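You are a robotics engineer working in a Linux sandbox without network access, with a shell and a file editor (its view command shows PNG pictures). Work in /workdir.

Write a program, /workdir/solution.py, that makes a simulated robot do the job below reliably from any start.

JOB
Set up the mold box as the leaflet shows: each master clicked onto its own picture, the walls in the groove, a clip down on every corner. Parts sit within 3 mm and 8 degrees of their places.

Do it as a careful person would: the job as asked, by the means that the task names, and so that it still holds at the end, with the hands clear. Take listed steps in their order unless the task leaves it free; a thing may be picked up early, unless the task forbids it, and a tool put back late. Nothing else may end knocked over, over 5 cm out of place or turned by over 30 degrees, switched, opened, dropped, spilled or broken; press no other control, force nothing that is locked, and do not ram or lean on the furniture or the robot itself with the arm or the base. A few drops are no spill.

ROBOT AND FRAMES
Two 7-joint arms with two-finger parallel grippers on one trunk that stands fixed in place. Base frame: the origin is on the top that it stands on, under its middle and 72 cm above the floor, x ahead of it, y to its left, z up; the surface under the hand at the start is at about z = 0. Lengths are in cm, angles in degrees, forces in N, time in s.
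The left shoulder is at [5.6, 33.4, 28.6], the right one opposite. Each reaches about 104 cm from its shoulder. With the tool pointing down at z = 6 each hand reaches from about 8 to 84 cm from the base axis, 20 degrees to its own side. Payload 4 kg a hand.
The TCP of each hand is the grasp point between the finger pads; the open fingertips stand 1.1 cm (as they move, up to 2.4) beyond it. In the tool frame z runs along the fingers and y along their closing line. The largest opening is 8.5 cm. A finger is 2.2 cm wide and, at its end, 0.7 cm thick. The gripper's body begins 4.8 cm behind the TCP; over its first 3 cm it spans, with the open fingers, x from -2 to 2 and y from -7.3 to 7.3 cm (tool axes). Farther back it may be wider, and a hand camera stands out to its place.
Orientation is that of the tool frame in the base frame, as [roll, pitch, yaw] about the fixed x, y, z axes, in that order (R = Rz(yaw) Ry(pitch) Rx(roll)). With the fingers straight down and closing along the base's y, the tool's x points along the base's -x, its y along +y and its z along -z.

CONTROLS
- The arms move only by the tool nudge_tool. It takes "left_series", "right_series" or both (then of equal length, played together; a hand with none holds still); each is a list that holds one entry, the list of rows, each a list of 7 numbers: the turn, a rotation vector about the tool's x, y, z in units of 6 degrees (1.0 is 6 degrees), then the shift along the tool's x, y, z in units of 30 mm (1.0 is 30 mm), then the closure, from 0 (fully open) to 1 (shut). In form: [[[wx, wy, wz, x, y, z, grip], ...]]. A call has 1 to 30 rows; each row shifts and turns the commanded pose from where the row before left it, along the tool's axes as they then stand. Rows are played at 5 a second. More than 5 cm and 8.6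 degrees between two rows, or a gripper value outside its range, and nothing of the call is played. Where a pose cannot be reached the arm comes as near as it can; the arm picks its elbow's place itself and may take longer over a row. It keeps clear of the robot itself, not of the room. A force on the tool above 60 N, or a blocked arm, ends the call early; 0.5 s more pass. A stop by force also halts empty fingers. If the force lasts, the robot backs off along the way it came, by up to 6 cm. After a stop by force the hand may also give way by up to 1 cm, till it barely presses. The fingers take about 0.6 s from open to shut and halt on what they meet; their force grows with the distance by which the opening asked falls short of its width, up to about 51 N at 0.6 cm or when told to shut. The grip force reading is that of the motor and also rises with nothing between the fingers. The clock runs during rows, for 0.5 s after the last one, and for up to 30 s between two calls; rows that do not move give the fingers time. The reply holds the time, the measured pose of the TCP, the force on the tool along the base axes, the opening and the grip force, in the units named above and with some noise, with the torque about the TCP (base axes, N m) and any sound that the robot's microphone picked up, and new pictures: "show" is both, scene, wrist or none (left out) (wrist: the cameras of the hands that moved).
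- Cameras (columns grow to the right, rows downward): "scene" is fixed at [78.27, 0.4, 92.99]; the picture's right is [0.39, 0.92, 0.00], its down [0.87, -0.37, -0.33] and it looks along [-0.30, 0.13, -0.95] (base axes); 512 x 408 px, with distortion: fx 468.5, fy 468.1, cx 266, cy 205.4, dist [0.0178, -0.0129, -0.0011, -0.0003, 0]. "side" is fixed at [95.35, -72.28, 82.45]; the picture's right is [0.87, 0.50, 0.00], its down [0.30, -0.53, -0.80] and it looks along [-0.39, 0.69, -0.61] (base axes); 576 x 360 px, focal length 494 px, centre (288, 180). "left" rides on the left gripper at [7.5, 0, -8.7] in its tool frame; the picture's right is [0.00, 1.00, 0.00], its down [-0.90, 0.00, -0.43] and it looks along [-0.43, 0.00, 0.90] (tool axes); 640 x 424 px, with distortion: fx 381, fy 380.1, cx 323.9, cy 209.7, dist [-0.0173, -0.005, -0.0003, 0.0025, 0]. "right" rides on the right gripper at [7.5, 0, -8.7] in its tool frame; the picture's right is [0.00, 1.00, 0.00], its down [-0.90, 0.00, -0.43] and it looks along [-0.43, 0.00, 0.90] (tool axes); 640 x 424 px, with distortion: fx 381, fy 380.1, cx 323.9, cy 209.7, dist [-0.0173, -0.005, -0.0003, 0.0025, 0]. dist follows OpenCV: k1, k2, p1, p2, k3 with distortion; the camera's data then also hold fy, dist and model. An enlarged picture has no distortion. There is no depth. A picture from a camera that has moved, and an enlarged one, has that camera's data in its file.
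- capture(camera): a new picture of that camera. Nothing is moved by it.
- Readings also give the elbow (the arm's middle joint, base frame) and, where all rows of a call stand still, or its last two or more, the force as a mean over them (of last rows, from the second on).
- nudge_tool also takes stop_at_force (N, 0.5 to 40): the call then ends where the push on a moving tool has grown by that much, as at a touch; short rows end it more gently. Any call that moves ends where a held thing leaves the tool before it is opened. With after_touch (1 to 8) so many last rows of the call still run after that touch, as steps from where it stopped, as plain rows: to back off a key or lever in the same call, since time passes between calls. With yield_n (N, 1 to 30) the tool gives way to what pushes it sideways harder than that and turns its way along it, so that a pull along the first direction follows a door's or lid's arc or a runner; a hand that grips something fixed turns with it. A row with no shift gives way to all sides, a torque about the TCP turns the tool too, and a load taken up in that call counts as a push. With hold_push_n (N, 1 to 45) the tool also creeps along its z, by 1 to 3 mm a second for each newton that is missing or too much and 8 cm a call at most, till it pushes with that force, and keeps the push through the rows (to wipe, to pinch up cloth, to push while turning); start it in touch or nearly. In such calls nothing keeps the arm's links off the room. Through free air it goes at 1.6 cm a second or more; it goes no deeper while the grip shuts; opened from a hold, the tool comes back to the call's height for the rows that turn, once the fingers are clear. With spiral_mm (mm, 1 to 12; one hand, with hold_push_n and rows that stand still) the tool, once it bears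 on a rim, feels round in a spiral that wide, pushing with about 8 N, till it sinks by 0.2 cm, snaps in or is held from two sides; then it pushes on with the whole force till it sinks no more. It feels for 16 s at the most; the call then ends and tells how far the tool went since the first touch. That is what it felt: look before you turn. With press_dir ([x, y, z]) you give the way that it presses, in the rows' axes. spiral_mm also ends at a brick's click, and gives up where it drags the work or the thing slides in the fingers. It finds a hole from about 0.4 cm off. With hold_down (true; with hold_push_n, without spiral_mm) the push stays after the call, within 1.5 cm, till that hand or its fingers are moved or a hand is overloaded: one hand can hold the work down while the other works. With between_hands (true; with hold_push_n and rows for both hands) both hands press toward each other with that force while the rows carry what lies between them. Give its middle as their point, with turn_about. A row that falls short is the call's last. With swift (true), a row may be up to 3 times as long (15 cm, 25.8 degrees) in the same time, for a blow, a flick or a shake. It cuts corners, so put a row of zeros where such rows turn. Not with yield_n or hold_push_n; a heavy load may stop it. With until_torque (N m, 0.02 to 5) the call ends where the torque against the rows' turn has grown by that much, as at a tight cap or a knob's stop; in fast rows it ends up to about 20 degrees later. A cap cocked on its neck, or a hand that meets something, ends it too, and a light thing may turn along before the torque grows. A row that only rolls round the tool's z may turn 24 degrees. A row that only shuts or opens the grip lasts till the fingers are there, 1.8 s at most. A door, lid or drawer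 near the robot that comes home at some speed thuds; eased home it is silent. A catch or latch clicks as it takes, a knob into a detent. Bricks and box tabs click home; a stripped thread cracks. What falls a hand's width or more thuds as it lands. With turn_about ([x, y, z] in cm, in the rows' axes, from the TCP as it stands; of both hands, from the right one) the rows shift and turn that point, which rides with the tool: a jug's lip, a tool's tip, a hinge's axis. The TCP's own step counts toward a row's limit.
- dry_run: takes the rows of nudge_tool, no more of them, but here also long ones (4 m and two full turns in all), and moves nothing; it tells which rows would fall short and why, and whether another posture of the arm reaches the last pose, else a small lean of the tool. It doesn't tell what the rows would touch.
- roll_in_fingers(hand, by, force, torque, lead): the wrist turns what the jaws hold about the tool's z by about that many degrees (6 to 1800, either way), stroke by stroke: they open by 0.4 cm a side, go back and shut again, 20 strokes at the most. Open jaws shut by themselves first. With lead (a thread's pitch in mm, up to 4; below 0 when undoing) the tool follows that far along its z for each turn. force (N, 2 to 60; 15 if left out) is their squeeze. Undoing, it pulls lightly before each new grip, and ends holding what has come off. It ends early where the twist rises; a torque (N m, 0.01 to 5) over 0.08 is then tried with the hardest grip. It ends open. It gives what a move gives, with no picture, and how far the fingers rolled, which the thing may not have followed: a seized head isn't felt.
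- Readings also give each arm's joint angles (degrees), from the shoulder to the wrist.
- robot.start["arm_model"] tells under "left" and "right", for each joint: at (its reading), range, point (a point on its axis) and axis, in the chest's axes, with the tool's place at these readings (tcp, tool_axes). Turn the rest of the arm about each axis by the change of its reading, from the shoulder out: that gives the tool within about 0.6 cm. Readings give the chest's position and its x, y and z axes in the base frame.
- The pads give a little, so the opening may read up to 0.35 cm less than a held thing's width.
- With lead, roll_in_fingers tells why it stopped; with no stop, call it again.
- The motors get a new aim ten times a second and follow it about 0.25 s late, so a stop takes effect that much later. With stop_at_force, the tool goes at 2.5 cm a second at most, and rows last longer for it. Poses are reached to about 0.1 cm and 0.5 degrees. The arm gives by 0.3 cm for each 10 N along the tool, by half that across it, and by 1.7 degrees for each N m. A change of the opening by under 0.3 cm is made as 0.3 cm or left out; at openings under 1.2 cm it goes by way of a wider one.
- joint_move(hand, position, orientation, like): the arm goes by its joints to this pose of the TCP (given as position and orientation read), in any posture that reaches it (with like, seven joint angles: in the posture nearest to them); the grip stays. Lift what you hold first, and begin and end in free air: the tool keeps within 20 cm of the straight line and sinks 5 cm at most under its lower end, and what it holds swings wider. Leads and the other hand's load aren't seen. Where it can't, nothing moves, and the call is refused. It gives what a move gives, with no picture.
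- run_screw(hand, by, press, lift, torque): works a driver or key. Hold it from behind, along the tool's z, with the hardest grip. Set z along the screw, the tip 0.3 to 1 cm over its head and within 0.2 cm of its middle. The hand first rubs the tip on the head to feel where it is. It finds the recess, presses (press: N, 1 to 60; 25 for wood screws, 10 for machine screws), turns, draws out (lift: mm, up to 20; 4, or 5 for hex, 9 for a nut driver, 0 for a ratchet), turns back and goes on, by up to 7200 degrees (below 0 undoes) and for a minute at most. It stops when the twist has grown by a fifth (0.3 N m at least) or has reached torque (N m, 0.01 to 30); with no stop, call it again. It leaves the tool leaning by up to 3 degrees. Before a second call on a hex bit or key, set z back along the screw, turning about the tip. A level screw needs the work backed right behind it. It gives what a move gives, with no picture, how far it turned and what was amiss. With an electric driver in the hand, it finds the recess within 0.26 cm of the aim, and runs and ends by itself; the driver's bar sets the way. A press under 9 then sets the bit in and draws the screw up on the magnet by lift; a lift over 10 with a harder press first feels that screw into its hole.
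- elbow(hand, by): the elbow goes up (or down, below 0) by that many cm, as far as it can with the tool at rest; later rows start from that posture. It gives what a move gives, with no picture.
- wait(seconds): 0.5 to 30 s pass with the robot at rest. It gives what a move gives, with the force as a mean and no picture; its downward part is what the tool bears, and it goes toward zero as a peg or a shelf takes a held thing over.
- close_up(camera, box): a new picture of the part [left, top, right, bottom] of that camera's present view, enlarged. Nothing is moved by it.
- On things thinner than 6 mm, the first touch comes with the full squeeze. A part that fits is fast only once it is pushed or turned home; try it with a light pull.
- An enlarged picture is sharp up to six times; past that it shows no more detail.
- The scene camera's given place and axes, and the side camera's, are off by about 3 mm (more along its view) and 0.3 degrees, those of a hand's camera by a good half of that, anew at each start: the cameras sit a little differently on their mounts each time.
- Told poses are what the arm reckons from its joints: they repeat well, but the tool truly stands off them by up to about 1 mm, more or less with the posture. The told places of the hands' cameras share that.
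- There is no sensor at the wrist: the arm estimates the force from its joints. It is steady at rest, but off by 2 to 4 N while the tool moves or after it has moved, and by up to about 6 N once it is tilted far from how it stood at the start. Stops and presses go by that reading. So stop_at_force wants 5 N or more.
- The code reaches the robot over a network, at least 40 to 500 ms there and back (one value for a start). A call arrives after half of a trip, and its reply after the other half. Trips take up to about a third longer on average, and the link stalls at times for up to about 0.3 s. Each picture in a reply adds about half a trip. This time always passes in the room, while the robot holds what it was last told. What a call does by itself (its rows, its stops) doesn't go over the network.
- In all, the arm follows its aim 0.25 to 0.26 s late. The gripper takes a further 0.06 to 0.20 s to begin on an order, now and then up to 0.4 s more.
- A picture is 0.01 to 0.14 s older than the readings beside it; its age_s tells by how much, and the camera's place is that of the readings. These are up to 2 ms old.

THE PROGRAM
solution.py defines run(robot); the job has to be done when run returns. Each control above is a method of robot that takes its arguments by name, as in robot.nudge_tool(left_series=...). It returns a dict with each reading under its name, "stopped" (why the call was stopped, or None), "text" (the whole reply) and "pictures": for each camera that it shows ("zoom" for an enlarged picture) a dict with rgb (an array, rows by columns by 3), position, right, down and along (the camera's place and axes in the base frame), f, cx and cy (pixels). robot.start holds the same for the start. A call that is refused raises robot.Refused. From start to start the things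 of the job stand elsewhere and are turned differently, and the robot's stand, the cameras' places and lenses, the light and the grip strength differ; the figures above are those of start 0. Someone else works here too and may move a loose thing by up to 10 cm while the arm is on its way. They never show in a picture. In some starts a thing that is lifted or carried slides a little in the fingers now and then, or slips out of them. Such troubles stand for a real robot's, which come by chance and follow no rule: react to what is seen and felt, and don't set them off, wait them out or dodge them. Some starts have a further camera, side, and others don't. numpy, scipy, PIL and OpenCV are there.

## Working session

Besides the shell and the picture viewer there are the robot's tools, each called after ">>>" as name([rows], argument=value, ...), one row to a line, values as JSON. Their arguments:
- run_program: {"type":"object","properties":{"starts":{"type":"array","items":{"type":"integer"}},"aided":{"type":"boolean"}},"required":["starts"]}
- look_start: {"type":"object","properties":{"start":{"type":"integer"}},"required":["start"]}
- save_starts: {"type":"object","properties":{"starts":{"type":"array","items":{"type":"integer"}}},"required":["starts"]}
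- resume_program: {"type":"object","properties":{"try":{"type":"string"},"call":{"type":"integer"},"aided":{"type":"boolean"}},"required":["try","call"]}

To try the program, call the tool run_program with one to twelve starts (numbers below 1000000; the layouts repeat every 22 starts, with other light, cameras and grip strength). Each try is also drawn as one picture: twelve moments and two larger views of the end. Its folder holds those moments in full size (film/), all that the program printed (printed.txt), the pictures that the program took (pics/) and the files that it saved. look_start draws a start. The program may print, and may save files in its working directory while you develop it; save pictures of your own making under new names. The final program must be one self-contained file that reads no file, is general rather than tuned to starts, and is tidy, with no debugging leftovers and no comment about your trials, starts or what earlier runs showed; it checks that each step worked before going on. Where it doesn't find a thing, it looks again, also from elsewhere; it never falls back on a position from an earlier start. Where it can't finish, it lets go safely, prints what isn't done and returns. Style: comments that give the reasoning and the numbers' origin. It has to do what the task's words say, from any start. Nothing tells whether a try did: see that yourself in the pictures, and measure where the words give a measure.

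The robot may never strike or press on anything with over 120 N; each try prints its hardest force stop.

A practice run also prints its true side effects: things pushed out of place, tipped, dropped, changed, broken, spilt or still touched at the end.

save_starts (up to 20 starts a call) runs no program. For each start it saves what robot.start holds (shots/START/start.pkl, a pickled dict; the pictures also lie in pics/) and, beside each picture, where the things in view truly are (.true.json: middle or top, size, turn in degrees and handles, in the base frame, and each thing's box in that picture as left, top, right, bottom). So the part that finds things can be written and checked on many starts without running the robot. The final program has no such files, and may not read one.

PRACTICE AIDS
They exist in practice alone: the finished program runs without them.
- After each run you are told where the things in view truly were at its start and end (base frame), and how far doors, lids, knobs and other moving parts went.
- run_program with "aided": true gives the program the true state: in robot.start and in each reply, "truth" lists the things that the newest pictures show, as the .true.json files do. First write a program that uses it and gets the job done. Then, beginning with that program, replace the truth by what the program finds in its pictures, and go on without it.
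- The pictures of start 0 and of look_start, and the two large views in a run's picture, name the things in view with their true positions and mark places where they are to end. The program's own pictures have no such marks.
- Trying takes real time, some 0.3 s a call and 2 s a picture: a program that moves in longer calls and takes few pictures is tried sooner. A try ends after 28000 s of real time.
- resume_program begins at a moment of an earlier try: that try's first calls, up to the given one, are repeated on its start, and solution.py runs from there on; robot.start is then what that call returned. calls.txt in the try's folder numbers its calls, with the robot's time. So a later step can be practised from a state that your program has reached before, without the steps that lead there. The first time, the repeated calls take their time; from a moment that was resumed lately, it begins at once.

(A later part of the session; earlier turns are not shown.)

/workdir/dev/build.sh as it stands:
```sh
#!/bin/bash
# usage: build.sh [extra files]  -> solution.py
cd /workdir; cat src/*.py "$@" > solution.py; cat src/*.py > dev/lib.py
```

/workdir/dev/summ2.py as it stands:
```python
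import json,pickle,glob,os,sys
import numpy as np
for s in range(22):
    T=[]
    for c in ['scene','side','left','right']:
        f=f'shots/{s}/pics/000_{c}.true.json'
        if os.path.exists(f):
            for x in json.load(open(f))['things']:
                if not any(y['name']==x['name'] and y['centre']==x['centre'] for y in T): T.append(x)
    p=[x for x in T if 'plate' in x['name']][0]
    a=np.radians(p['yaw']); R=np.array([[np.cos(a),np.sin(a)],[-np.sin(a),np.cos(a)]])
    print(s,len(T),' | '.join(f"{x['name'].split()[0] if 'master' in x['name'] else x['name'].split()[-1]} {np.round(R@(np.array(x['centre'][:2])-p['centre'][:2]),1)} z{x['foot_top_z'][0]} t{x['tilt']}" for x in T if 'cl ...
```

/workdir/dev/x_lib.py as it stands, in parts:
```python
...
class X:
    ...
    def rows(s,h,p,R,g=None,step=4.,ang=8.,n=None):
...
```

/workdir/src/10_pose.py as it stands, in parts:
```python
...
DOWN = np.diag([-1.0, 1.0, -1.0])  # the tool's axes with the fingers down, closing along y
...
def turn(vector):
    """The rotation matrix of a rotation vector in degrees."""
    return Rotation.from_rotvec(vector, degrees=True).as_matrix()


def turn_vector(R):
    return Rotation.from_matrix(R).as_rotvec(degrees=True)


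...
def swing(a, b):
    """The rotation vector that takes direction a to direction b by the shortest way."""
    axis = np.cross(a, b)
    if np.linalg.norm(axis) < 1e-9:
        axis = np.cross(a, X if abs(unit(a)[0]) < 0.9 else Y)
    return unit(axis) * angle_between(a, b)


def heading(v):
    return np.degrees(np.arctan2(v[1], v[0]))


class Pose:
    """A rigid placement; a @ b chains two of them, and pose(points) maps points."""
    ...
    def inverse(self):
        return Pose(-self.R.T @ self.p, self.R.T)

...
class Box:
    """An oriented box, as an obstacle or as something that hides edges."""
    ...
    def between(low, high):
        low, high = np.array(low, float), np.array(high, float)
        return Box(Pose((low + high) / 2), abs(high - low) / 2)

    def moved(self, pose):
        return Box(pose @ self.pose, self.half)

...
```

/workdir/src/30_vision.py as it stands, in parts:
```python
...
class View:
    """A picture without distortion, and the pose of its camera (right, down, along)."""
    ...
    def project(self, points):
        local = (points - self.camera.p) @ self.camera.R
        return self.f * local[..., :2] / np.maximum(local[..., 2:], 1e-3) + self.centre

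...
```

```bash
cd /workdir; python dev/summ2.py; ls runs/009_start2 runs/009_start2/film; grep -v "^move" runs/009_start2/printed.txt | cut -c1-220 | head -90
```

```text
0 14 clip [-6.8  9.2] z1.0 t0 | clip [25.5 14.6] z1.0 t0 | clip [12.5 13.2] z1.0 t0 | clip [28.3  6.7] z1.0 t0 | heart [-4.4 14.7] z1.0 t0 | star [-20.9  -8.8] z1.0 t0 | drop [-16.6  16.3] z1.0 t0 | leaflet [-4.7 32.6] z0.0 t0
1 14 clip [ 6.1 12.9] z1.0 t0 | clip [27.4 -6.3] z1.0 t0 | clip [12.8 -6.6] z1.0 t0 | clip [10.8 11.3] z1.0 t0 | heart [ -5.6 -16. ] z0.0 t27 | star [-15.3 -12.2] z1.0 t0 | drop [-28.9 -17. ] z0.0 t0 | leaflet [-5.8 30.6] z0.0 t0
2 14 clip [2.2 8.9] z1.0 t0 | clip [ 22. -18.] z0.0 t0 | clip [-7.9 15. ] z1.0 t0 | clip [ 26.7 -13.2] z1.0 t0 | heart [-26.4 -13.9] z1.0 t0 | star [-12.5  12.1] z1.0 t0 | drop [  1.6 -17.2] z0.0 t180 | leaflet [ 5.5 30.5] z0.0 t0
3 14 clip [ 4.4 15.3] z1.0 t0 | clip [ -3.2 -14.5] z1.0 t0 | clip [ 21.9 -16.7] z0.0 t0 | clip [ 9.4 15.5] z1.0 t0 | heart [-22.9  -4.7] z1.0 t0 | star [-16.3  -7.4] z1.0 t0 | drop [  2.6 -14.2] z1.0 t0 | leaflet [ 2.3 32. ] z0.0 t0
4 14 clip [12.4 -5.1] z1.0 t0 | clip [10.  13.4] z1.0 t0 | clip [ -3.1 -16.8] z0.0 t90 | clip [  7.2 -14.2] z1.0 t0 | heart [-20.6  15.7] z1.0 t0 | star [-4.7  8.8] z1.0 t0 | drop [-19.   10.1] z1.0 t0 | leaflet [-7.3 33.6] z0.0 t0
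5 14 clip [12.1  3.8] z1.0 t0 | clip [22.2 -3.6] z1.0 t0 | clip [11.7 -3.4] z1.0 t0 | clip [ 24.3 -16.9] z0.0 t90 | heart [-27.3 -15.7] z0.0 t30 | star [ 10.7 -16.7] z0.0 t0 | drop [-7.2  8.6] z1.0 t0 | leaflet [-10.1  29. ] z0.0 t0
6 14 clip [19.3  0.6] z1.0 t0 | clip [12.1 -4. ] z1.0 t0 | clip [-6.6 13.9] z1.0 t0 | clip [29.8 -5.9] z1.0 t0 | heart [ -4.9 -16. ] z-0.6 t35 | star [11.7 15.3] z1.0 t0 | drop [-23.1  11.2] z1.0 t0 | leaflet [-0.4 31.3] z0.0 t0
7 14 clip [ 18.9 -16.3] z-0.1 t33 | clip [19.1  8.8] z1.0 t0 | clip [17.4 13.2] z1.0 t0 | clip [ 6.9 14. ] z1.0 t0 | heart [-16.2  12.5] z1.0 t0 | star [-13.1 -14.9] z1.0 t0 | drop [ -5.  -13.7] z1.0 t0 | leaflet [-5.2 33. ] z0.0 t0
8 14 clip [26.7 -7.6] z1.0 t0 | clip [13.2 14.5] z1.0 t0 | clip [ 0.2 12.1] z1.0 t0 | clip [12.5 -5.7] z1.0 t0 | heart [-21.4  14.3] z1.0 t0 | star [ 17.4 -16.9] z0.0 t0 | drop [ -4.8 -14.8] z1.0 t0 | leaflet [ 6.3 29.9] z0.0 t0
9 14 clip [  6.3 -14.4] z1.0 t0 | clip [12.9 -8.6] z1.0 t0 | clip [-10.9   2.9] z1.0 t0 | clip [0.4 8.7] z1.0 t0 | heart [ -8.2 -13.3] z1.0 t0 | star [-26.7  11.4] z1.0 t0 | drop [-4.  14.9] z1.0 t0 | leaflet [ 2.7 33. ] z0.0 t0
10 14 clip [ 29.1 -12.4] z1.0 t0 | clip [ 4.7 10.5] z1.0 t0 | clip [ 16.2 -16.7] z0.0 t90 | clip [21.3 -9.8] z1.0 t0 | heart [-13.7 -16.1] z-0.3 t27 | star [  5.  -13.8] z1.0 t0 | drop [-14.3  12.5] z1.0 t0 | leaflet [10.7 32.2] z0.0 t0
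11 14 clip [  9.7 -14. ] z1.0 t0 | clip [26.4  8.3] z1.0 t0 | clip [ 7.5 12.4] z1.0 t0 | clip [16.  14.4] z1.0 t0 | heart [-28.2  -5.6] z1.0 t0 | star [ 18.1 -16.8] z0.0 t0 | drop [-25.1   9.8] z1.0 t0 | leaflet [ 8.4 29.8] z0.0 t0
12 14 clip [14.9 -3.9] z1.0 t0 | clip [27.3 -5.7] z1.0 t0 | clip [ 9.2 11.5] z1.0 t0 | clip [30.7  5.8] z-0.2 t34 | heart [-28.6   6.4] z1.0 t0 | star [ -9.6 -17. ] z0.0 t0 | drop [-24.8 -14.8] z1.0 t0 | leaflet [ 3.8 31.3] z0.0 t0
13 14 clip [-11.3 -16.5] z0.0 t0 | clip [ 27.5 -10.9] z1.0 t0 | clip [16.8 16.1] z1.0 t0 | clip [32.  11.8] z0.0 t90 | heart [-3.7 13.6] z1.0 t0 | star [-9.3 10.7] z1.0 t0 | drop [-21.    2.8] z1.0 t0 | leaflet [-9.1 31.3] z0.0 t0
14 14 clip [22.1 14.2] z1.0 t0 | clip [29.9 -7.6] z1.0 t0 | clip [-11.7  -9. ] z1.0 t0 | clip [  0.8 -16.9] z0.0 t90 | heart [-18.1 -11.3] z1.0 t0 | star [ 21.7 -14.6] z1.0 t0 | drop [10.5  6.7] z1.0 t0 | leaflet [ 9.5 31.5] z0.0 t0
15 14 clip [9.4 9.9] z1.0 t0 | clip [29.6  7.3] z1.0 t0 | clip [-2.2 11.4] z1.0 t0 | clip [  3.5 -17. ] z0.0 t0 | heart [-28.1 -15.7] z0.0 t31 | star [-16.3  -4. ] z1.0 t0 | drop [-26.1  10.2] z1.0 t0 | leaflet [ 4.8 32.9] z0.0 t0
16 14 clip [11.8  4.9] z1.0 t0 | clip [ 23.3 -11.7] z1.0 t0 | clip [ 12.2 -17. ] z0.0 t0 | clip [18.9  1.3] z1.0 t0 | heart [-20.3  14. ] z1.0 t0 | star [12.2 -7.4] z1.0 t0 | drop [-13.4 -13.3] z1.0 t0 | leaflet [-8.7 29.1] z0.0 t0
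17 14 clip [11.2 -2.1] z1.0 t0 | clip [  4.7 -16.7] z-0.2 t56 | clip [  0.3 -16.4] z0.0 t90 | clip [7.  9.8] z1.0 t0 | heart [-21.5  10.2] z1.0 t0 | star [-16.1 -16.8] z0.0 t0 | drop [-8.4 12.9] z1.0 t0 | leaflet [ 7.3 31.2] z0.0 t0
18 14 clip [  8.6 -16.7] z0.0 t0 | clip [12.2 -5. ] z1.0 t0 | clip [31.3  7.3] z-0.1 t36 | clip [23.2 13.7] z1.0 t0 | heart [ -0.1 -13.4] z1.0 t0 | star [-10.  -14.8] z1.0 t0 | drop [-2.   9.2] z1.0 t0 | leaflet [ 6.3 30.3] z0.0 t0
19 14 clip [-6.5 15.6] z1.0 t0 | clip [ 11.7 -16.8] z0.0 t90 | clip [ 31.1 -10.3] z-0.1 t39 | clip [17.4 -4.6] z1.0 t0 | heart [-13.8 -13.9] z1.0 t0 | star [-25.2 -13.9] z1.0 t0 | drop [-19.1  11. ] z1.0 t0 | leaflet [-7.2 29.1] z0.0 t0
20 14 clip [11.5  1.6] z1.0 t0 | clip [7.2 8.8] z1.0 t0 | clip [28.6 -7. ] z1.0 t0 | clip [ 19.9 -16.7] z0.0 t90 | heart [11.5 -5.2] z1.0 t0 | star [ -6.4 -16.9] z0.0 t0 | drop [ 1.  10.2] z1.0 t0 | leaflet [ 2.  31.5] z0.0 t0
21 14 clip [18.9 -6.6] z1.0 t0 | clip [26.5 13.7] z1.0 t0 | clip [31.7 -7.7] z0.0 t90 | clip [ 21.8 -14.6] z1.0 t0 | heart [-21.4  13.8] z1.0 t0 | star [ 2.6 12.3] z1.0 t0 | drop [-27.7 -11.3] z1.0 t0 | leaflet [-7.4 31.8] z0.0 t0
runs/009_start2:
calls.txt
film
film.png
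pics
printed.txt
solution.py

runs/009_start2/film:
00_0s.png
01_16s.png
02_36s.png
03_54s.png
04_72s.png
05_90s.png
06_102s.png
07_120s.png
08_142s.png
09_168s.png
10_198s.png
11_221s.png
grip right 1.0 2.83 41.8 [0.2, -0.8, 0.4] [37.79, -12.54, 3.66]
    [50.04, 0.01, 5.76] [0.4, 0.1, 0.5] [-0.02, 0.22, 0.15] 2.08 []
    [50.03, 0.03, 5.63] [-0.3, -0.3, 0.5] [0.02, 0.17, 0.06] 2.08 []
    [50.04, 0.03, 5.41] [-0.6, -0.7, 1.0] [0.14, 0.12, 0.14] 2.08 []
    [50.03, 0.04, 5.31] [-0.5, -0.1, 0.6] [0.03, 0.08, 0.08] 2.08 []
    [50.05, 0.03, 5.12] [1.0, -0.3, 2.0] [-0.02, 0.25, 0.1] 2.08 []
    [50.04, 0.06, 5.04] [1.3, 0.0, 2.5] [0.05, 0.21, 0.11] 2.08 []
    [50.03, 0.08, 5.01] [0.6, -1.0, 5.1] [0.06, 0.23, 0.04] 2.08 []
    [50.04, 0.08, 5.02] [-0.1, -1.9, 7.3] [0.06, 0.26, 0.07] 2.08 []
    [50.04, 0.08, 5.02] [-1.1, -2.9, 10.7] [0.05, 0.28, 0.07] 2.08 []
    [50.05, 0.09, 5.02] [-1.5, -3.2, 12.4] [0.02, 0.29, 0.07] 2.08 []
    [50.09, 0.09, 5.01] [-2.2, -3.8, 15.8] [0.02, 0.31, 0.06] 2.08 []
    [50.09, 0.09, 5.02] [-1.8, -3.5, 17.0] [0.02, 0.31, 0.06] 2.08 []
    [50.1, 0.1, 5.01] [-2.9, -4.4, 20.5] [0.0, 0.32, 0.07] 2.08 []
    [50.11, 0.11, 5.01] [-3.4, -4.9, 22.3] [0.0, 0.33, 0.06] 2.08 []
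    [50.12, 0.12, 5.01] [-4.3, -5.7, 25.8] [-0.03, 0.36, 0.06] 2.08 []
    [50.14, 0.14, 5.01] [-4.8, -6.1, 27.5] [-0.03, 0.37, 0.07] 2.08 []
    [50.14, 0.16, 5.01] [-4.7, -6.0, 30.4] [-0.04, 0.36, 0.08] 2.08 []
    [50.15, 0.17, 5.01] [-5.2, -6.5, 32.2] [-0.04, 0.37, 0.07] 2.08 []
    [50.17, 0.18, 5.01] [-6.3, -7.5, 35.7] [-0.05, 0.39, 0.06] 2.08 []
    [50.19, 0.2, 5.0] [-6.7, -7.9, 37.4] [-0.06, 0.41, 0.05] 2.08 []
    [50.21, 0.23, 4.99] [-7.2, -8.3, 39.1] [-0.07, 0.42, 0.05] 2.08 []
    [50.23, 0.24, 4.99] [-7.0, -8.1, 42.0] [-0.11, 0.41, 0.05] 2.08 []
grip right 0.55 3.83 0.1 [0.3, -0.4, 0.2] [50.22, 0.23, 5.0]
[{'name': 'star master', 'centre': [50.7, 2.4, 3.2], 'size': [3.0, 2.8, 1.1], 'yaw': -126.0, 'tilt': 169, 'foot_top_z': [2.3, 4.1]}] [{'name': 'mold base plate', 'centre': [51.0, 0.2, 2.0], 'size': [15.0, 11.5, 1.9], 'ya
grip right 1.0 0.48 39.3 [-0.1, 0.5, 1.1] [50.5, -18.98, 6.13]
STOPPED stopped in row 3 (right hand): the held thing left the tool; the commanded pose is now the measured one
plate [51.   0.2]
    [55.26, 0.19, 7.74] [0.9, 0.1, 0.9] [-0.1, 0.29, 0.1] 0.0 []
    [55.25, 0.18, 7.5] [0.4, -0.5, 1.4] [-0.01, 0.21, 0.17] 0.0 []
    [55.22, 0.2, 7.3] [-0.1, -0.9, 1.7] [0.01, 0.31, 0.07] 0.0 []
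    [55.24, 0.2, 7.11] [0.7, -0.8, 1.4] [-0.03, 0.32, 0.05] 0.0 []
    [55.23, 0.19, 6.92] [1.5, -0.1, 2.1] [-0.05, 0.37, 0.17] 0.0 []
    [55.26, 0.21, 6.69] [0.2, 0.5, 1.8] [-0.17, 0.26, 0.28] 0.0 []
    [55.27, 0.21, 6.49] [0.2, -0.1, 1.1] [-0.13, 0.35, 0.29] 0.0 []
    [55.26, 0.23, 6.29] [0.3, -0.7, 1.8] [-0.1, 0.31, 0.17] 0.0 []
    [55.27, 0.22, 6.09] [0.3, -0.6, 1.3] [-0.09, 0.21, 0.19] 0.0 []
    [55.28, 0.21, 5.9] [0.1, 0.9, 0.9] [-0.25, 0.06, 0.22] 0.0 []
    [55.28, 0.2, 5.69] [0.4, 0.1, 0.8] [-0.08, 0.25, 0.21] 0.0 []
    [55.2, 0.17, 5.5] [0.1, 0.1, 2.2] [-0.13, 0.31, 0.25] 0.0 []
    [55.21, 0.17, 5.3] [0.3, -0.6, 1.0] [-0.05, 0.3, 0.21] 0.0 []
    [55.22, 0.16, 5.07] [-0.2, -0.4, 1.4] [0.08, 0.18, 0.2] 0.0 []
grip right 0.75 2.08 0.1 [-0.2, -0.4, 1.4] [55.23, 0.16, 5.08]
{'name': 'long wall', 'centre': [50.5, -19.1, 3.4], 'size': [12.5, 0.5, 4.8], 'yaw': 90.0, 'tilt': 0, 'foot_top_z': [1.0, 5.8]}
grip right 1.0 0.48 39.4 [0.4, -0.1, 0.3] [43.52, -19.05, 6.21]
plate [51.   0.2]
    [46.75, 0.19, 7.72] [0.4, -0.2, 2.0] [0.01, 0.26, 0.14] 0.48 []
    [46.74, 0.17, 7.52] [0.4, -0.7, 1.8] [0.08, 0.26, 0.12] 0.48 []
    [46.74, 0.2, 7.31] [-0.2, -1.4, 0.5] [0.18, 0.25, 0.16] 0.48 []
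    [46.74, 0.18, 7.13] [0.2, -0.9, 1.3] [0.1, 0.22, 0.19] 0.48 []
    [46.73, 0.16, 6.92] [0.7, -0.2, 1.1] [0.05, 0.25, 0.23] 0.48 []
    [46.77, 0.21, 6.82] [1.4, -0.9, 3.1] [0.18, 0.46, 0.32] 0.48 []
    [46.79, 0.22, 6.82] [0.7, -1.4, 6.6] [0.05, 0.51, 0.22] 0.48 []
    [46.78, 0.22, 6.82] [1.4, 0.5, 8.0] [-0.34, 0.4, 0.33] 0.48 []
    [46.8, 0.24, 6.81] [-1.2, -2.2, 13.2] [0.49, 0.37, 0.42] 0.48 []
    [46.82, 0.25, 6.81] [-1.2, -1.1, 15.6] [-0.54, 0.28, 0.26] 0.48 []
    [46.82, 0.27, 6.8] [-2.2, -2.6, 17.7] [-0.18, 0.31, 0.36] 0.48 []
    [46.84, 0.29, 6.8] [-3.9, -5.6, 23.0] [0.27, 0.4, 0.25] 0.48 []
    [46.84, 0.3, 6.79] [-3.5, -5.0, 27.1] [-0.1, 0.4, 0.17] 0.48 []
    [46.86, 0.32, 6.79] [-4.0, -5.3, 28.3] [0.24, 0.4, 0.33] 0.48 []
grip right 0.75 2.08 0.1 [0.2, 0.3, 1.6] [46.81, 0.3, 6.79]
{'name': 'long wall', 'centre': [46.9, 0.4, 4.0], 'size': [12.5, 0.5, 4.8], 'yaw': 90.0, 'tilt': 0, 'foot_top_z': [1.6, 6.4]}
grip right 1.0 0.48 39.4 [0.4, 0.3, 0.1] [43.95, 15.49, 6.2]
plate [51.1  0.3]
    [51.15, -5.63, 7.77] [0.0, -1.1, 3.5] [-0.11, 0.45, -0.02] 0.48 []
    [51.15, -5.62, 7.76] [-0.7, -1.4, 6.1] [-0.13, 0.4, -0.03] 0.48 []
    [51.15, -5.6, 7.75] [-1.8, -2.0, 9.6] [-0.18, 0.37, -0.06] 0.48 []
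    [51.14, -5.6, 7.74] [-2.0, -2.3, 11.4] [-0.17, 0.24, -0.02] 0.48 []
    [51.14, -5.59, 7.73] [-3.0, -3.0, 14.9] [-0.2, 0.19, -0.03] 0.48 []
    [51.16, -5.58, 7.72] [-4.0, -3.9, 18.4] [-0.23, 0.15, -0.05] 0.48 []
    [51.18, -5.55, 7.71] [-4.9, -4.7, 22.0] [-0.25, 0.1, -0.08] 0.48 []
    [51.2, -5.54, 7.69] [-4.7, -4.8, 24.2] [-0.26, 0.0, -0.1] 0.52 []
    [51.19, -5.54, 7.62] [-5.6, -5.0, 25.1] [-0.29, 0.0, -0.11] 0.52 []
    [51.26, -5.41, 7.43] [-5.9, -3.0, 25.5] [-0.54, -0.15, -0.03] 0.48 []
    [51.21, -5.4, 7.27] [-5.0, -2.7, 25.7] [-0.5, -0.06, -0.06] 0.48 []
    [51.18, -5.39, 6.94] [-4.9, -2.0, 24.2] [-0.52, -0.09, -0.03] 0.48 []
    [51.13, -5.39, 6.45] [-5.1, -1.6, 20.1] [-0.52, -0.27, 0.03] 0.48 []
    [51.14, -5.38, 6.37] [-4.2, -1.0, 21.9] [-0.46, -0.1, 0.07] 0.48 []
grip right 0.75 2.08 0.0 [0.9, -0.6, 0.2] [51.13, -5.37, 6.37]
{'name': 'short wall', 'centre': [51.1, -5.3, 4.0], 'size': [7.9, 0.5, 4.8], 'yaw': 180.0, 'tilt': 0, 'foot_top_z': [1.6, 6.4]}
grip right 1.0 2.6 41.9 [0.9, -0.4, 0.4] [41.08, 2.17, 4.46]
    [55.37, -5.34, 10.04] [0.0, -0.5, 0.4] [-0.1, 0.42, 0.21] 2.6 []
    [55.36, -5.35, 9.84] [-0.4, -0.8, 0.4] [-0.02, 0.16, 0.28] 2.6 []
    [55.39, -5.36, 9.73] [0.3, -0.2, 1.5] [-0.11, 0.19, 0.26] 2.6 []
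    [55.37, -5.35, 9.6] [0.7, 0.1, 1.6] [-0.13, 0.24, 0.15] 2.6 []
    [55.35, -5.36, 9.36] [1.1, 0.0, 1.1] [-0.26, 0.27, 0.1] 2.6 []
    [55.36, -5.36, 9.29] [-0.4, -0.4, 2.0] [-0.09, 0.25, 0.14] 2.6 []
    [55.37, -5.35, 9.15] [0.5, -0.1, 1.7] [-0.18, 0.32, 0.11] 2.6 []
    [55.35, -5.37, 8.97] [1.0, -0.9, 0.8] [0.03, 0.37, 0.0] 2.6 []
    [55.38, -5.36, 8.86] [0.5, -0.8, 1.2] [0.1, 0.17, -0.04] 2.6 []
```

```bash
cd /workdir; cat > src/40_robot.py <<'E'

# ---------------------------------------------------------------------------------- robot

class Setback(Exception):
    """A step didn't go as planned; the job goes on after a fresh look."""


FULL_OPENING = 8.5
WRIST = 28.0  # from the TCP back to the wrist's joints
UPPER_ARM, FOREARM = 42.1, 31.4


def fingertip(opening):
    """How far the fingertips stand beyond the TCP; each swings on a link 5.75 cm long."""
    return np.sqrt(5.75 ** 2 - (opening / 2 - 0.55) ** 2) - 3.3


def fingers(narrow, wide):
    """Boxes in the tool frame around pads, finger ends and links, between two openings."""
    tip, inner, outer = fingertip(narrow), narrow / 2, wide / 2
    return [box for s in (-1, 1) for box in (
        Box.between((-1.1, s * inner, tip - 3.75), (1.1, s * (outer + 0.7), tip)),
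        Box.between((-0.8, s * inner, tip - 3.75), (0.8, s * (outer + 1.35), tip - 0.55)),
        Box.between((-2.0, s * inner, -7.8), (2.0, s * (outer + 3.2), tip - 3.75)))]


HAND_BODY = [Box.between((-4.6, -4.6, -WRIST - 4), (4.6, 4.6, -5.5)),
             Box.between((-7.0, -3.5, -13.0), (0.0, 3.5, -7.0)),
             Box.between((0.0, -4.6, -18.0), (10.5, 4.6, -6.5))]  # the camera


def tool_axes(yaw, lean=(0, 0, 0)):
    return turn(lean) @ turn(yaw * Z) @ DOWN


def yaw_and_lean(R):
    lean = swing(-Z, R[:, 2])
    return heading((turn(-lean) @ R @ DOWN)[:, 0]), lean


def rows_through(poses, closure):
    return [[*(turn_vector(a.R.T @ b.R) / 6).tolist(), *((b.p - a.p) @ a.R / 3).tolist(), closure]
            for a, b in zip(poses, poses[1:])]


class Camera:
    """A fixed camera, or with a hand the one that rides on it."""

    def __init__(self, robot, name, hand=None):
        self.robot, self.name, self.hand = robot, name, hand
        self.frame = View(robot.start["pictures"][name])
        self.mount = hand.pose.inverse() @ self.frame.told if hand else self.frame.told
        self.correction = Pose()

    def whole(self):
        return self.view(self.robot.capture(camera=self.name), self.name)

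    def zoom(self, points, margin):
        """An enlarged picture that shows the points with margin cm around them."""
        self.frame.camera = self.hand.pose @ self.mount if self.hand else self.mount
        points = np.reshape(points, (-1, 3))
        pixels = self.frame.project(points)
        border = margin * self.frame.f / np.linalg.norm(points.mean(0) - self.frame.camera.p)
        box = np.clip([pixels.min(0) - border, pixels.max(0) + border], 0, self.frame.size)
        if (box[1] - box[0]).min() < 12:
            return self.whole()
        return self.view(self.robot.close_up(camera=self.name, box=box.astype(int).ravel().tolist()), "zoom")

    def view(self, reply, name):
        blockers = []
        if self.hand:
            self.hand.reply = reply
            blockers = [box.moved(self.hand.pose) for box in fingers(self.hand.opening, self.hand.opening)]
        return View(reply["pictures"][name], self.correction, blockers)


class Hand:
    """One arm. Its moves start from the measured pose, so a repeated move closes the loop."""

    def __init__(self, robot, side):
        self.robot, self.side, self.reply = robot, side, robot.start
        self.outward = 1 if side == "left" else -1
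        self.shoulder = self.reply["chest position"] + np.array(self.reply["arm_model"][side]["point"][1])
        self.closure = 0.0
        self.camera = Camera(robot, side, self)

    def reading(self, name):
        return np.array(self.reply[f"{self.side}_{name}"], float)

    @property
    def pose(self):
        return Pose(self.reading("position"),
                    Rotation.from_euler("xyz", self.reading("orientation"), degrees=True).as_matrix())

    @property
    def opening(self):
        return float(self.reading("gripper_width"))

    def twist(self, pose, near=160):
        """The tool's turn away from the arm's plane. The last joint allows about -10 to 320."""
        twist = self.outward * (yaw_and_lean(pose.R)[0] - heading(pose.p - self.shoulder))
        return (twist - near + 180) % 360 - 180 + near

    def facing(self, p, twist):
        """The pose with the fingers down at p and this twist."""
        return Pose(p, tool_axes(heading(p - self.shoulder) + self.outward * twist))

    def path(self, stops, step=4.0, angle=8.0):
        """Poses from the present one through the stops, turning the way the last joint allows."""
        poses = [self.pose]
        twist = self.twist(self.pose, 160 - self.reading("joint angles")[6])
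        for a, b in zip(poses + stops, stops):
            (yaw, lean), (end_yaw, end_lean) = yaw_and_lean(a.R), yaw_and_lean(b.R)
            spin = (end_yaw - yaw + 180) % 360 - 180
            sweep = heading(b.p - self.shoulder) - heading(a.p - self.shoulder)
            twist += self.outward * (spin - sweep)
            if abs(spin) > 15 or abs(sweep) > 15:
                spin += self.outward * (self.twist(b) - twist)
                twist = self.twist(b)
            count = int(max(np.linalg.norm(b.p - a.p) / step,
                            (abs(spin) + np.linalg.norm(end_lean - lean)) / angle)) + 1
            poses += [Pose(a.p + t * (b.p - a.p), tool_axes(yaw + t * spin, lean + t * (end_lean - lean)))
                      for t in np.linspace(0, 1, count + 1)[1:]]
        return poses

    def play(self, rows, **options):
        """Plays rows and returns why they were stopped, or None."""
        for i in range(0, len(rows), 30):
            self.reply = self.robot.nudge_tool(**{f"{self.side}_series": [rows[i:i + 30]]}, **options)
            if self.reply["stopped"]:
                return self.reply["stopped"]
        return None

    def move(self, *stops, step=4.0, **options):
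        return self.play(rows_through(self.path(list(stops), step), self.closure), **options)

    def jaws(self, opening):
        self.closure = float(np.clip(1 - opening / FULL_OPENING, 0, 1))
        self.play([[0.0] * 6 + [self.closure]] * 2)
E
cat > dev/c1.py <<'E'

def run(robot):
    import pickle,time
    hands={s:Hand(robot,s) for s in('left','right')}
    scene=Camera(robot,'scene')
    log=[]
    def keep(tag,v,hand=None):
        log.append((tag,hand.side if hand else None,hand.pose.p.tolist() if hand else None,hand.pose.R.tolist() if hand else None,hand.opening if hand else None))
    def park(h):
        up=h.pose; up.p[2]=max(up.p[2],min(36,up.p[2]+12))
        print('park',h.side,h.move(up,h.facing(np.array([42,42*h.outward,36.]),35)),h.reading('joint angles'),h.reading('elbow'))
    for h in hands.values(): park(h)
    r=robot.capture(camera='scene'); T=r['truth']; keep('scene',None); print(r.keys())
    for t in T:
        if any(k in t['name'] for k in('master','clip','wall','plate')):
            keep(('scene',t),scene.zoom(t['centre'],8 if 'wall' in t['name'] else 11 if 'plate' in t['name'] else 3.5))
    plate=[t for t in T if 'plate' in t['name']][0]
    rng=np.random.default_rng(int(abs(robot.start['left_position'][0])*100))
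    for h in hands.values():
        P=np.array(plate['centre'])
        for tw in (40,140,240):
            g=h.facing(np.array([P[0],P[1],14.]),tw); g.p+=g.R[:,0]*-1.0
            h.move(g); keep(('cal',plate),h.camera.zoom(P,11),h)
            print(h.side,tw,h.reading('joint angles'),h.reading('elbow'))
        for t in T:
            P=np.array(t['centre'])
            if any(k in t['name'] for k in('master','clip','wall')) and (P[1]>0)==(h.side=='left'):
                g=h.facing(np.array([P[0],P[1],13.]),rng.uniform(20,300))
                if 'wall' in t['name']:
                    g=min([Pose(g.p,tool_axes(t['yaw']+a)) for a in(0,180)],key=lambda g:abs(h.twist(g)-160))
                st=h.move(g)
                if 'wall' not in t['name']: g.p[2]=10; st=h.move(g)
                keep(('look',t),h.camera.zoom(P+[0,0,1.5*('wall' in t['name'])],7.5 if 'wall' in t['name'] else 3.),h)
                print(h.side,t['name'],P,round(h.twist(g)),st,np.round(h.pose.p-g.p,2),h.reading('joint angles'),h.reading('elbow'))
                g.p[2]=13; h.move(g)
        g=h.pose; h.move(h.facing(np.array([45,10*h.outward,20.]),90),h.facing(np.array([45,10*h.outward,34.]),35)); park(h)
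    pickle.dump((log,T),open('log.pkl','wb'))
E
dev/build.sh dev/c1.py; python -c "import solution"; cat runs/009_start2/calls.txt | head -20 | cut -c1-200
```

```text
1 2.4 s nudge_tool
2 5.0 s nudge_tool
3 5.8 s nudge_tool
4 7.3 s nudge_tool
5 8.0 s nudge_tool
6 9.8 s nudge_tool
7 9.9 s close_up
8 11.1 s nudge_tool
9 16.3 s nudge_tool
10 19.3 s nudge_tool
11 22.3 s nudge_tool
12 26.2 s nudge_tool
13 26.3 s close_up
14 30.4 s nudge_tool
15 33.5 s nudge_tool
16 36.5 s nudge_tool
17 37.2 s nudge_tool
18 38.0 s nudge_tool
19 38.8 s nudge_tool
20 39.6 s nudge_tool
```

>>> run_program(starts=[40,41], aided=true)

```text
start 40: the program crashed; ended at 9 s after 14 calls; force stops 0; side effects: none; picture: runs/010_start40/film.png
truly, at the start (base frame, cm): long wall middle [29.3, -13.8, 3.4], turned 45.0 degrees; long wall middle [24.4, -8.8, 3.4], turned 45.0 degrees; short wall middle [49.1, 15.2, 3.4], turned 135.0 degrees; short wall middle [54.1, 20.2, 3.4], turned 135.0 degrees; corner clip middle [60.3, -5.7, 0.8], turned -34.0 degrees; corner clip middle [54.6, 5.1, 1.8], turned -56.0 degrees; corner clip middle [59.4, 27.3, 1.3], turned -111.0 degrees; corner clip middle [49.1, 26.1, 1.8], turned 121.0 degrees; heart master middle [51.8, -9.5, 1.6], turned -68.0 degrees; star master middle [45.8, -17.5, 1.6], turned 2.0 degrees; drop master middle [34.5, 5.1, 1.6], turned 135.0 degrees; mold box leaflet middle [25.4, 25.9, 13.3], turned 43.0 degrees; mold base plate middle [42.4, 0.0, 2.0], turned 45.0 degrees; mold kit board middle [41.7, 0.7, 1.2], turned 45.0 degrees
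truly, at the end (base frame, cm): long wall middle [29.3, -13.8, 3.4], turned 45.0 degrees; long wall middle [24.4, -8.8, 3.4], turned 45.0 degrees; short wall middle [49.1, 15.2, 3.4], turned 135.0 degrees; short wall middle [54.1, 20.2, 3.4], turned 135.0 degrees; corner clip middle [60.3, -5.7, 0.8], turned -34.0 degrees; corner clip middle [54.6, 5.1, 1.8], turned -56.0 degrees; corner clip middle [59.4, 27.3, 1.3], turned -111.0 degrees; corner clip middle [49.1, 26.1, 1.8], turned 121.0 degrees; heart master middle [51.8, -9.5, 1.6], turned -68.0 degrees; star master middle [45.8, -17.5, 1.6], turned 2.0 degrees; drop master middle [34.5, 5.1, 1.6], turned 135.0 degrees; mold box leaflet middle [25.4, 25.9, 13.3], turned 43.0 degrees
park left None [-53.   12.8 -48.9  86.9   9.7  84.8 135.5] [10.69 40.5  69.7 ]
park right None [-68.8  31.7 -91.   86.5  31.6  93.2 111.5] [ 12.7  -53.49  64.7 ]
dict_keys(['stopped', 'text', 'taken', 'truth', 'pictures'])
Traceback (most recent call last):
  File "solution.py", line 635, in run
    plate=[t for t in T if 'plate' in t['name']][0]
          ~~~~~~~~~~~~~~~~~~~~~~~~~~~~~~~~~~~~~~^^^
IndexError: list index out of range

start 41: the program crashed; ended at 9 s after 14 calls; force stops 0; side effects: none; picture: runs/010_start41/film.png
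truly, at the start (base frame, cm): long wall middle [50.5, -19.0, 3.4], turned 90.0 degrees; long wall middle [43.5, -19.0, 3.4], turned 90.0 degrees; short wall middle [44.0, 15.5, 3.4], turned -180.0 degrees; short wall middle [44.0, 22.5, 3.4], turned -180.0 degrees; corner clip middle [34.4, -6.5, 1.8], turned -3.0 degrees; corner clip middle [66.8, 11.7, 1.3], turned 100.0 degrees; corner clip middle [60.3, 31.1, 1.3], turned 32.0 degrees; corner clip middle [54.6, 17.4, 1.8], turned -75.0 degrees; heart master middle [63.9, -13.8, 1.6], turned -131.0 degrees; star master middle [63.9, -25.2, 1.6], turned 123.0 degrees; drop master middle [39.0, -19.1, 1.6], turned 49.0 degrees; mold base plate middle [50.0, 0.0, 2.0], turned 90.0 degrees; mold kit board middle [49.0, 0.0, 1.2], turned 90.0 degrees; mold box leaflet middle [20.8, -7.4, 13.3], turned 87.0 degrees
truly, at the end (base frame, cm): long wall middle [50.5, -19.0, 3.4], turned 90.0 degrees; long wall middle [43.5, -19.0, 3.4], turned 90.0 degrees; short wall middle [44.0, 15.5, 3.4], turned -180.0 degrees; short wall middle [44.0, 22.5, 3.4], turned -180.0 degrees; corner clip middle [34.4, -6.5, 1.8], turned -3.0 degrees; corner clip middle [66.8, 11.7, 1.3], turned 100.0 degrees; corner clip middle [60.3, 31.1, 1.3], turned 32.0 degrees; corner clip middle [54.6, 17.4, 1.8], turned -75.0 degrees; heart master middle [63.9, -13.8, 1.6], turned -131.0 degrees; star master middle [63.9, -25.2, 1.6], turned 123.0 degrees; drop master middle [39.0, -19.1, 1.6], turned 49.0 degrees
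park left None [-27.5   8.9 -15.8  87.3   2.4  84.3 143.3] [11.39 36.39 70.2 ]
park right None [-59.7  15.2 -59.   86.7  12.7  85.5 132.2] [ 10.6  -42.51  69.31]
dict_keys(['stopped', 'text', 'taken', 'truth', 'pictures'])
Traceback (most recent call last):
  File "solution.py", line 635, in run
    plate=[t for t in T if 'plate' in t['name']][0]
          ~~~~~~~~~~~~~~~~~~~~~~~~~~~~~~~~~~~~~~^^^
IndexError: list index out of range
```

```bash
cd /workdir; python - <<'E'
import re
s=open('src/40_robot.py').read()
s=s.replace("""            self.hand.reply = reply
""","")
open('src/40_robot.py','w').write(s)
s=open('dev/c1.py').read()
s=s.replace("T=r['truth']; keep('scene',None); print(r.keys())","""T=r['truth']; keep('scene',None); print(len(T),[t['name'] for t in T],r['taken'],r['text'])
    for t in robot.start['truth']+robot.close_up(camera='scene',box=[130,100,380,300])['truth']:
        if not any(t['name']==u['name'] and np.linalg.norm(np.subtract(t['centre'],u['centre']))<1 for u in T): T.append(t)
    print(len(T))""")
open('dev/c1.py','w').write(s)
E
dev/build.sh dev/c1.py
```

```text
(no output)
```

>>> run_program(starts=[40,41], aided=true)

```text
start 40: the program ran to its end; ended at 94 s after 72 calls; force stops 0; side effects: none; picture: runs/011_start40/film.png
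truly, at the start (base frame, cm): long wall middle [29.3, -13.8, 3.4], turned 45.0 degrees; long wall middle [24.4, -8.8, 3.4], turned 45.0 degrees; short wall middle [49.1, 15.2, 3.4], turned 135.0 degrees; short wall middle [54.1, 20.2, 3.4], turned 135.0 degrees; corner clip middle [60.3, -5.7, 0.8], turned -34.0 degrees; corner clip middle [54.6, 5.1, 1.8], turned -56.0 degrees; corner clip middle [59.4, 27.3, 1.3], turned -111.0 degrees; corner clip middle [49.1, 26.1, 1.8], turned 121.0 degrees; heart master middle [51.8, -9.5, 1.6], turned -68.0 degrees; star master middle [45.8, -17.5, 1.6], turned 2.0 degrees; drop master middle [34.5, 5.1, 1.6], turned 135.0 degrees; mold box leaflet middle [25.4, 25.9, 13.3], turned 43.0 degrees; mold base plate middle [42.4, 0.0, 2.0], turned 45.0 degrees; mold kit board middle [41.7, 0.7, 1.2], turned 45.0 degrees
truly, at the end (base frame, cm): long wall middle [29.3, -13.8, 3.4], turned 45.0 degrees; long wall middle [24.4, -8.8, 3.4], turned 45.0 degrees; short wall middle [49.1, 15.2, 3.4], turned 135.0 degrees; short wall middle [54.1, 20.2, 3.4], turned 135.0 degrees; corner clip middle [60.3, -5.7, 0.8], turned -34.0 degrees; corner clip middle [54.6, 5.1, 1.8], turned -56.0 degrees; corner clip middle [59.4, 27.3, 1.3], turned -111.0 degrees; corner clip middle [49.1, 26.1, 1.8], turned 121.0 degrees; heart master middle [51.8, -9.5, 1.6], turned -68.0 degrees; star master middle [45.8, -17.5, 1.6], turned 2.0 degrees; drop master middle [34.5, 5.1, 1.6], turned 135.0 degrees; mold box leaflet middle [25.4, 25.9, 13.3], turned 43.0 degrees
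park left None [-53.1  12.8 -48.9  86.8   9.4  84.9 135.6] [10.69 40.5  69.7 ]
park right None [-68.8  31.3 -90.7  86.8  31.6  93.  111.2] [ 12.59 -53.3   64.91]
12 ['long wall', 'long wall', 'short wall', 'short wall', 'corner clip', 'corner clip', 'corner clip', 'corner clip', 'heart master', 'star master', 'drop master', 'mold box leaflet']  taken
14
left 40 [ 12.9  45.2 -49.9  89.2  37.3  63.4 111. ] [34.9  27.1  58.59]
left 140 [ 26.3  36.1 -24.1  92.3  17.3  55.5  26.1] [28.27 22.6  62.68]
left 240 [ 44.6  33.5   2.3  92.9  -1.6  53.5 -59. ] [22.9 17.1 63.6]
left short wall [49.1 15.2  3.4] 158 None [ 0.   -0.03  0.  ] [ 12.9  33.2 -14.   97.5   9.8  50.2  14.2] [28.5 28.4 63.9]
left short wall [54.1 20.2  3.4] 150 None [ 0.04  0.02 -0.05] [  6.   36.7 -13.6  90.7   9.7  53.6  21.9] [30.9  30.91 62.41]
left corner clip [54.6  5.1  1.8] 61 None [ 0.  -0.1  0. ] [ 10.8  51.2 -37.2  77.   32.1  62.4  96.2] [38.11 27.51 55.31]
left corner clip [59.4 27.3  1.3] 42 None [-0.01 -0.05  0.04] [-14.9  49.1 -38.6  82.6  32.7  60.1 114.2] [36.32 41.81 56.49]
left corner clip [49.1 26.1  1.8] 76 None [0.03 0.   0.  ] [-12.1  36.8 -31.6 104.3  25.9  46.5  80.5] [30.19 38.91 62.5 ]
left drop master [34.5  5.1  1.6] 164 None [-0.07 -0.01 -0.01] [ 41.9  28.8  -2.9 112.6   1.7  38.6  15. ] [21.41 19.9  65.51]
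park left None [-25.8   8.9 -13.9  87.2   2.2  84.6 143.6] [11.4  36.29 70.2 ]
right 40 [  6.5  54.3 -68.6  88.8  51.7  73.2  99.8] [ 39.71 -30.09  53.62]
right 140 [ 13.7  42.2 -46.2  92.3  33.8  60.3  12.7] [ 33.3  -27.08  60.  ]
right 240 [ 31.2  35.6 -19.1  91.7  13.6  55.2 -72.8] [ 27.1 -20.9  62.9]
right long wall [ 29.3 -13.8   3.4] 175 None [ 0.08 -0.08 -0.08] [  6.2  20.8 -41.  126.7  21.5  39.  -17.2] [ 20.5  -32.1   68.09]
right long wall [24.4 -8.8  3.4] 188 None [ 0.01  0.   -0.06] [ 20.5  21.3 -40.4 125.8  21.4  40.1 -31.2] [ 20.2  -28.39  67.89]
right corner clip [60.3 -5.7  0.8] 230 None [ 0.09 -0.04  0.15] [ 19.4  52.1 -15.7  65.2  14.1  64.3 -59.1] [ 37.41 -22.5   54.6 ]
right heart master [51.8 -9.5  1.6] 148 None [ 0.    0.08 -0.03] [  6.4  46.  -35.9  87.8  30.2  56.5   8.3] [ 35.9  -30.3   58.11]
right star master [ 45.8 -17.5   1.6] 168 None [ 0.    0.05 -0.06] [  0.2  35.9 -30.9 105.8  24.8  45.6  -9.8] [ 30.4  -33.51  62.88]
park right None [-68.6  29.1 -87.9  86.5  29.3  92.1 113.5] [ 12.19 -52.01  65.6 ]

start 41: the program ran to its end; ended at 102 s after 72 calls; force stops 0; side effects: none; picture: runs/011_start41/film.png
truly, at the start (base frame, cm): long wall middle [50.5, -19.0, 3.4], turned 90.0 degrees; long wall middle [43.5, -19.0, 3.4], turned 90.0 degrees; short wall middle [44.0, 15.5, 3.4], turned -180.0 degrees; short wall middle [44.0, 22.5, 3.4], turned -180.0 degrees; corner clip middle [34.4, -6.5, 1.8], turned -3.0 degrees; corner clip middle [66.8, 11.7, 1.3], turned 100.0 degrees; corner clip middle [60.3, 31.1, 1.3], turned 32.0 degrees; corner clip middle [54.6, 17.4, 1.8], turned -75.0 degrees; heart master middle [63.9, -13.8, 1.6], turned -131.0 degrees; star master middle [63.9, -25.2, 1.6],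 turned 123.0 degrees; drop master middle [39.0, -19.1, 1.6], turned 49.0 degrees; mold base plate middle [50.0, 0.0, 2.0], turned 90.0 degrees; mold kit board middle [49.0, 0.0, 1.2], turned 90.0 degrees; mold box leaflet middle [20.8, -7.4, 13.3], turned 87.0 degrees
truly, at the end (base frame, cm): long wall middle [50.5, -19.0, 3.4], turned 90.0 degrees; long wall middle [43.5, -19.0, 3.4], turned 90.0 degrees; short wall middle [44.0, 15.5, 3.4], turned -180.0 degrees; short wall middle [44.0, 22.5, 3.4], turned -180.0 degrees; corner clip middle [34.4, -6.5, 1.8], turned -3.0 degrees; corner clip middle [66.8, 11.7, 1.3], turned 100.0 degrees; corner clip middle [60.3, 31.1, 1.3], turned 32.0 degrees; corner clip middle [54.6, 17.4, 1.8], turned -75.0 degrees; heart master middle [63.9, -13.8, 1.6], turned -131.0 degrees; star master middle [63.9, -25.2, 1.6], turned 123.0 degrees; drop master middle [39.0, -19.1, 1.6], turned 49.0 degrees
park left None [-27.7   8.8 -15.8  87.5   2.1  84.1 143.8] [11.29 36.39 70.2 ]
park right None [-59.9  14.9 -59.   87.   12.8  85.1 132.3] [ 10.39 -42.3   69.38]
11 ['long wall', 'long wall', 'short wall', 'short wall', 'corner clip', 'corner clip', 'corner clip', 'corner clip', 'heart master', 'star master', 'drop master']  taken
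14
left 40 [ 20.6  45.7 -29.2  75.8  22.9  64.4 124.6] [34.2  23.   58.22]
left 140 [34.  40.5 -4.  79.9  3.3 59.9 38.9] [28.91 18.18 60.59]
left 240 [ 49.9  41.2  21.7  80.4 -16.3  61.5 -47.9] [24.4  12.11 60.1 ]
left short wall [44.  15.5  3.4] 205 None [ 0.03 -0.04  0.  ] [ 35.9  27.6  15.8 107.6 -10.1  46.  -14.9] [22.21 21.9  65.8 ]
left short wall [44.  22.5  3.4] 196 None [-0.02  0.05  0.  ] [ 26.8  25.1  15.9 112.1  -9.9  43.9  -5.1] [22.3  25.41 66.6 ]
left corner clip [66.8 11.7  1.3] 82 None [-0.07 -0.02  0.04] [ 14.   57.  -13.4  54.2  11.9  69.8  92.9] [40.3  25.   51.61]
left corner clip [60.3 31.1  1.3] 110 None [-0.04  0.1   0.06] [ 0.  43.3 -3.  82.1  2.5 54.8 69.3] [34.88 33.51 59.21]
left corner clip [54.6 17.4  1.8] 164 None [-0.01  0.03 -0.09] [21.  39.8  5.6 90.  -4.7 50.7 21.2] [31.4  23.78 60.91]
park left None [-24.9   8.2 -12.6  88.1   1.8  83.7 143.8] [11.08 36.   70.3 ]
right 40 [ 11.5  52.4 -51.3  74.9  40.4  71.4 113.2] [ 38.51 -27.2   54.6 ]
right 140 [ 20.5  43.5 -28.2  79.5  21.4  62.4  24.9] [ 33.1  -23.5   59.31]
right 240 [ 35.7  40.5  -3.5  79.3   2.6  60.2 -62.8] [ 28.49 -17.51  60.59]
right long wall [ 50.5 -19.    3.4] 108 None [-0.02 -0.07 -0.01] [ -4.   36.8 -33.2  97.1  24.4  53.1  51.5] [ 30.81 -35.41  62.5 ]
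right long wall [ 43.5 -19.    3.4] 111 None [-0.11 -0.03  0.03] [ -4.   29.8 -34.3 110.1  23.1  46.6  47.2] [ 26.51 -35.11  65.32]
right corner clip [34.4 -6.5  1.8] 101 None [0.01 0.04 0.03] [ 14.4  34.6 -40.5 113.5  32.2  43.5  47.5] [ 29.   -27.79  63.5 ]
right heart master [ 63.9 -13.8   1.6] 123 None [ 0.1  -0.03  0.12] [  6.   54.3 -27.5  64.5  24.4  66.3  41.9] [ 39.89 -30.1   53.4 ]
right star master [ 63.9 -25.2   1.6] 292 None [-0.02 -0.05 -0.04] [  15.1   48.5   14.6   72.2  -12.2   61.1 -103.2] [ 36.71 -25.29  56.4 ]
right drop master [ 39.  -19.1   1.6] 199 None [ 0.    0.   -0.09] [ 12.   26.3 -14.3 119.3  10.9  35.9 -29.2] [ 24.2  -29.71  66.39]
park right None [-61.3  16.1 -62.2  86.7  14.3  86.  130.4] [ 10.62 -43.22  69.19]
```

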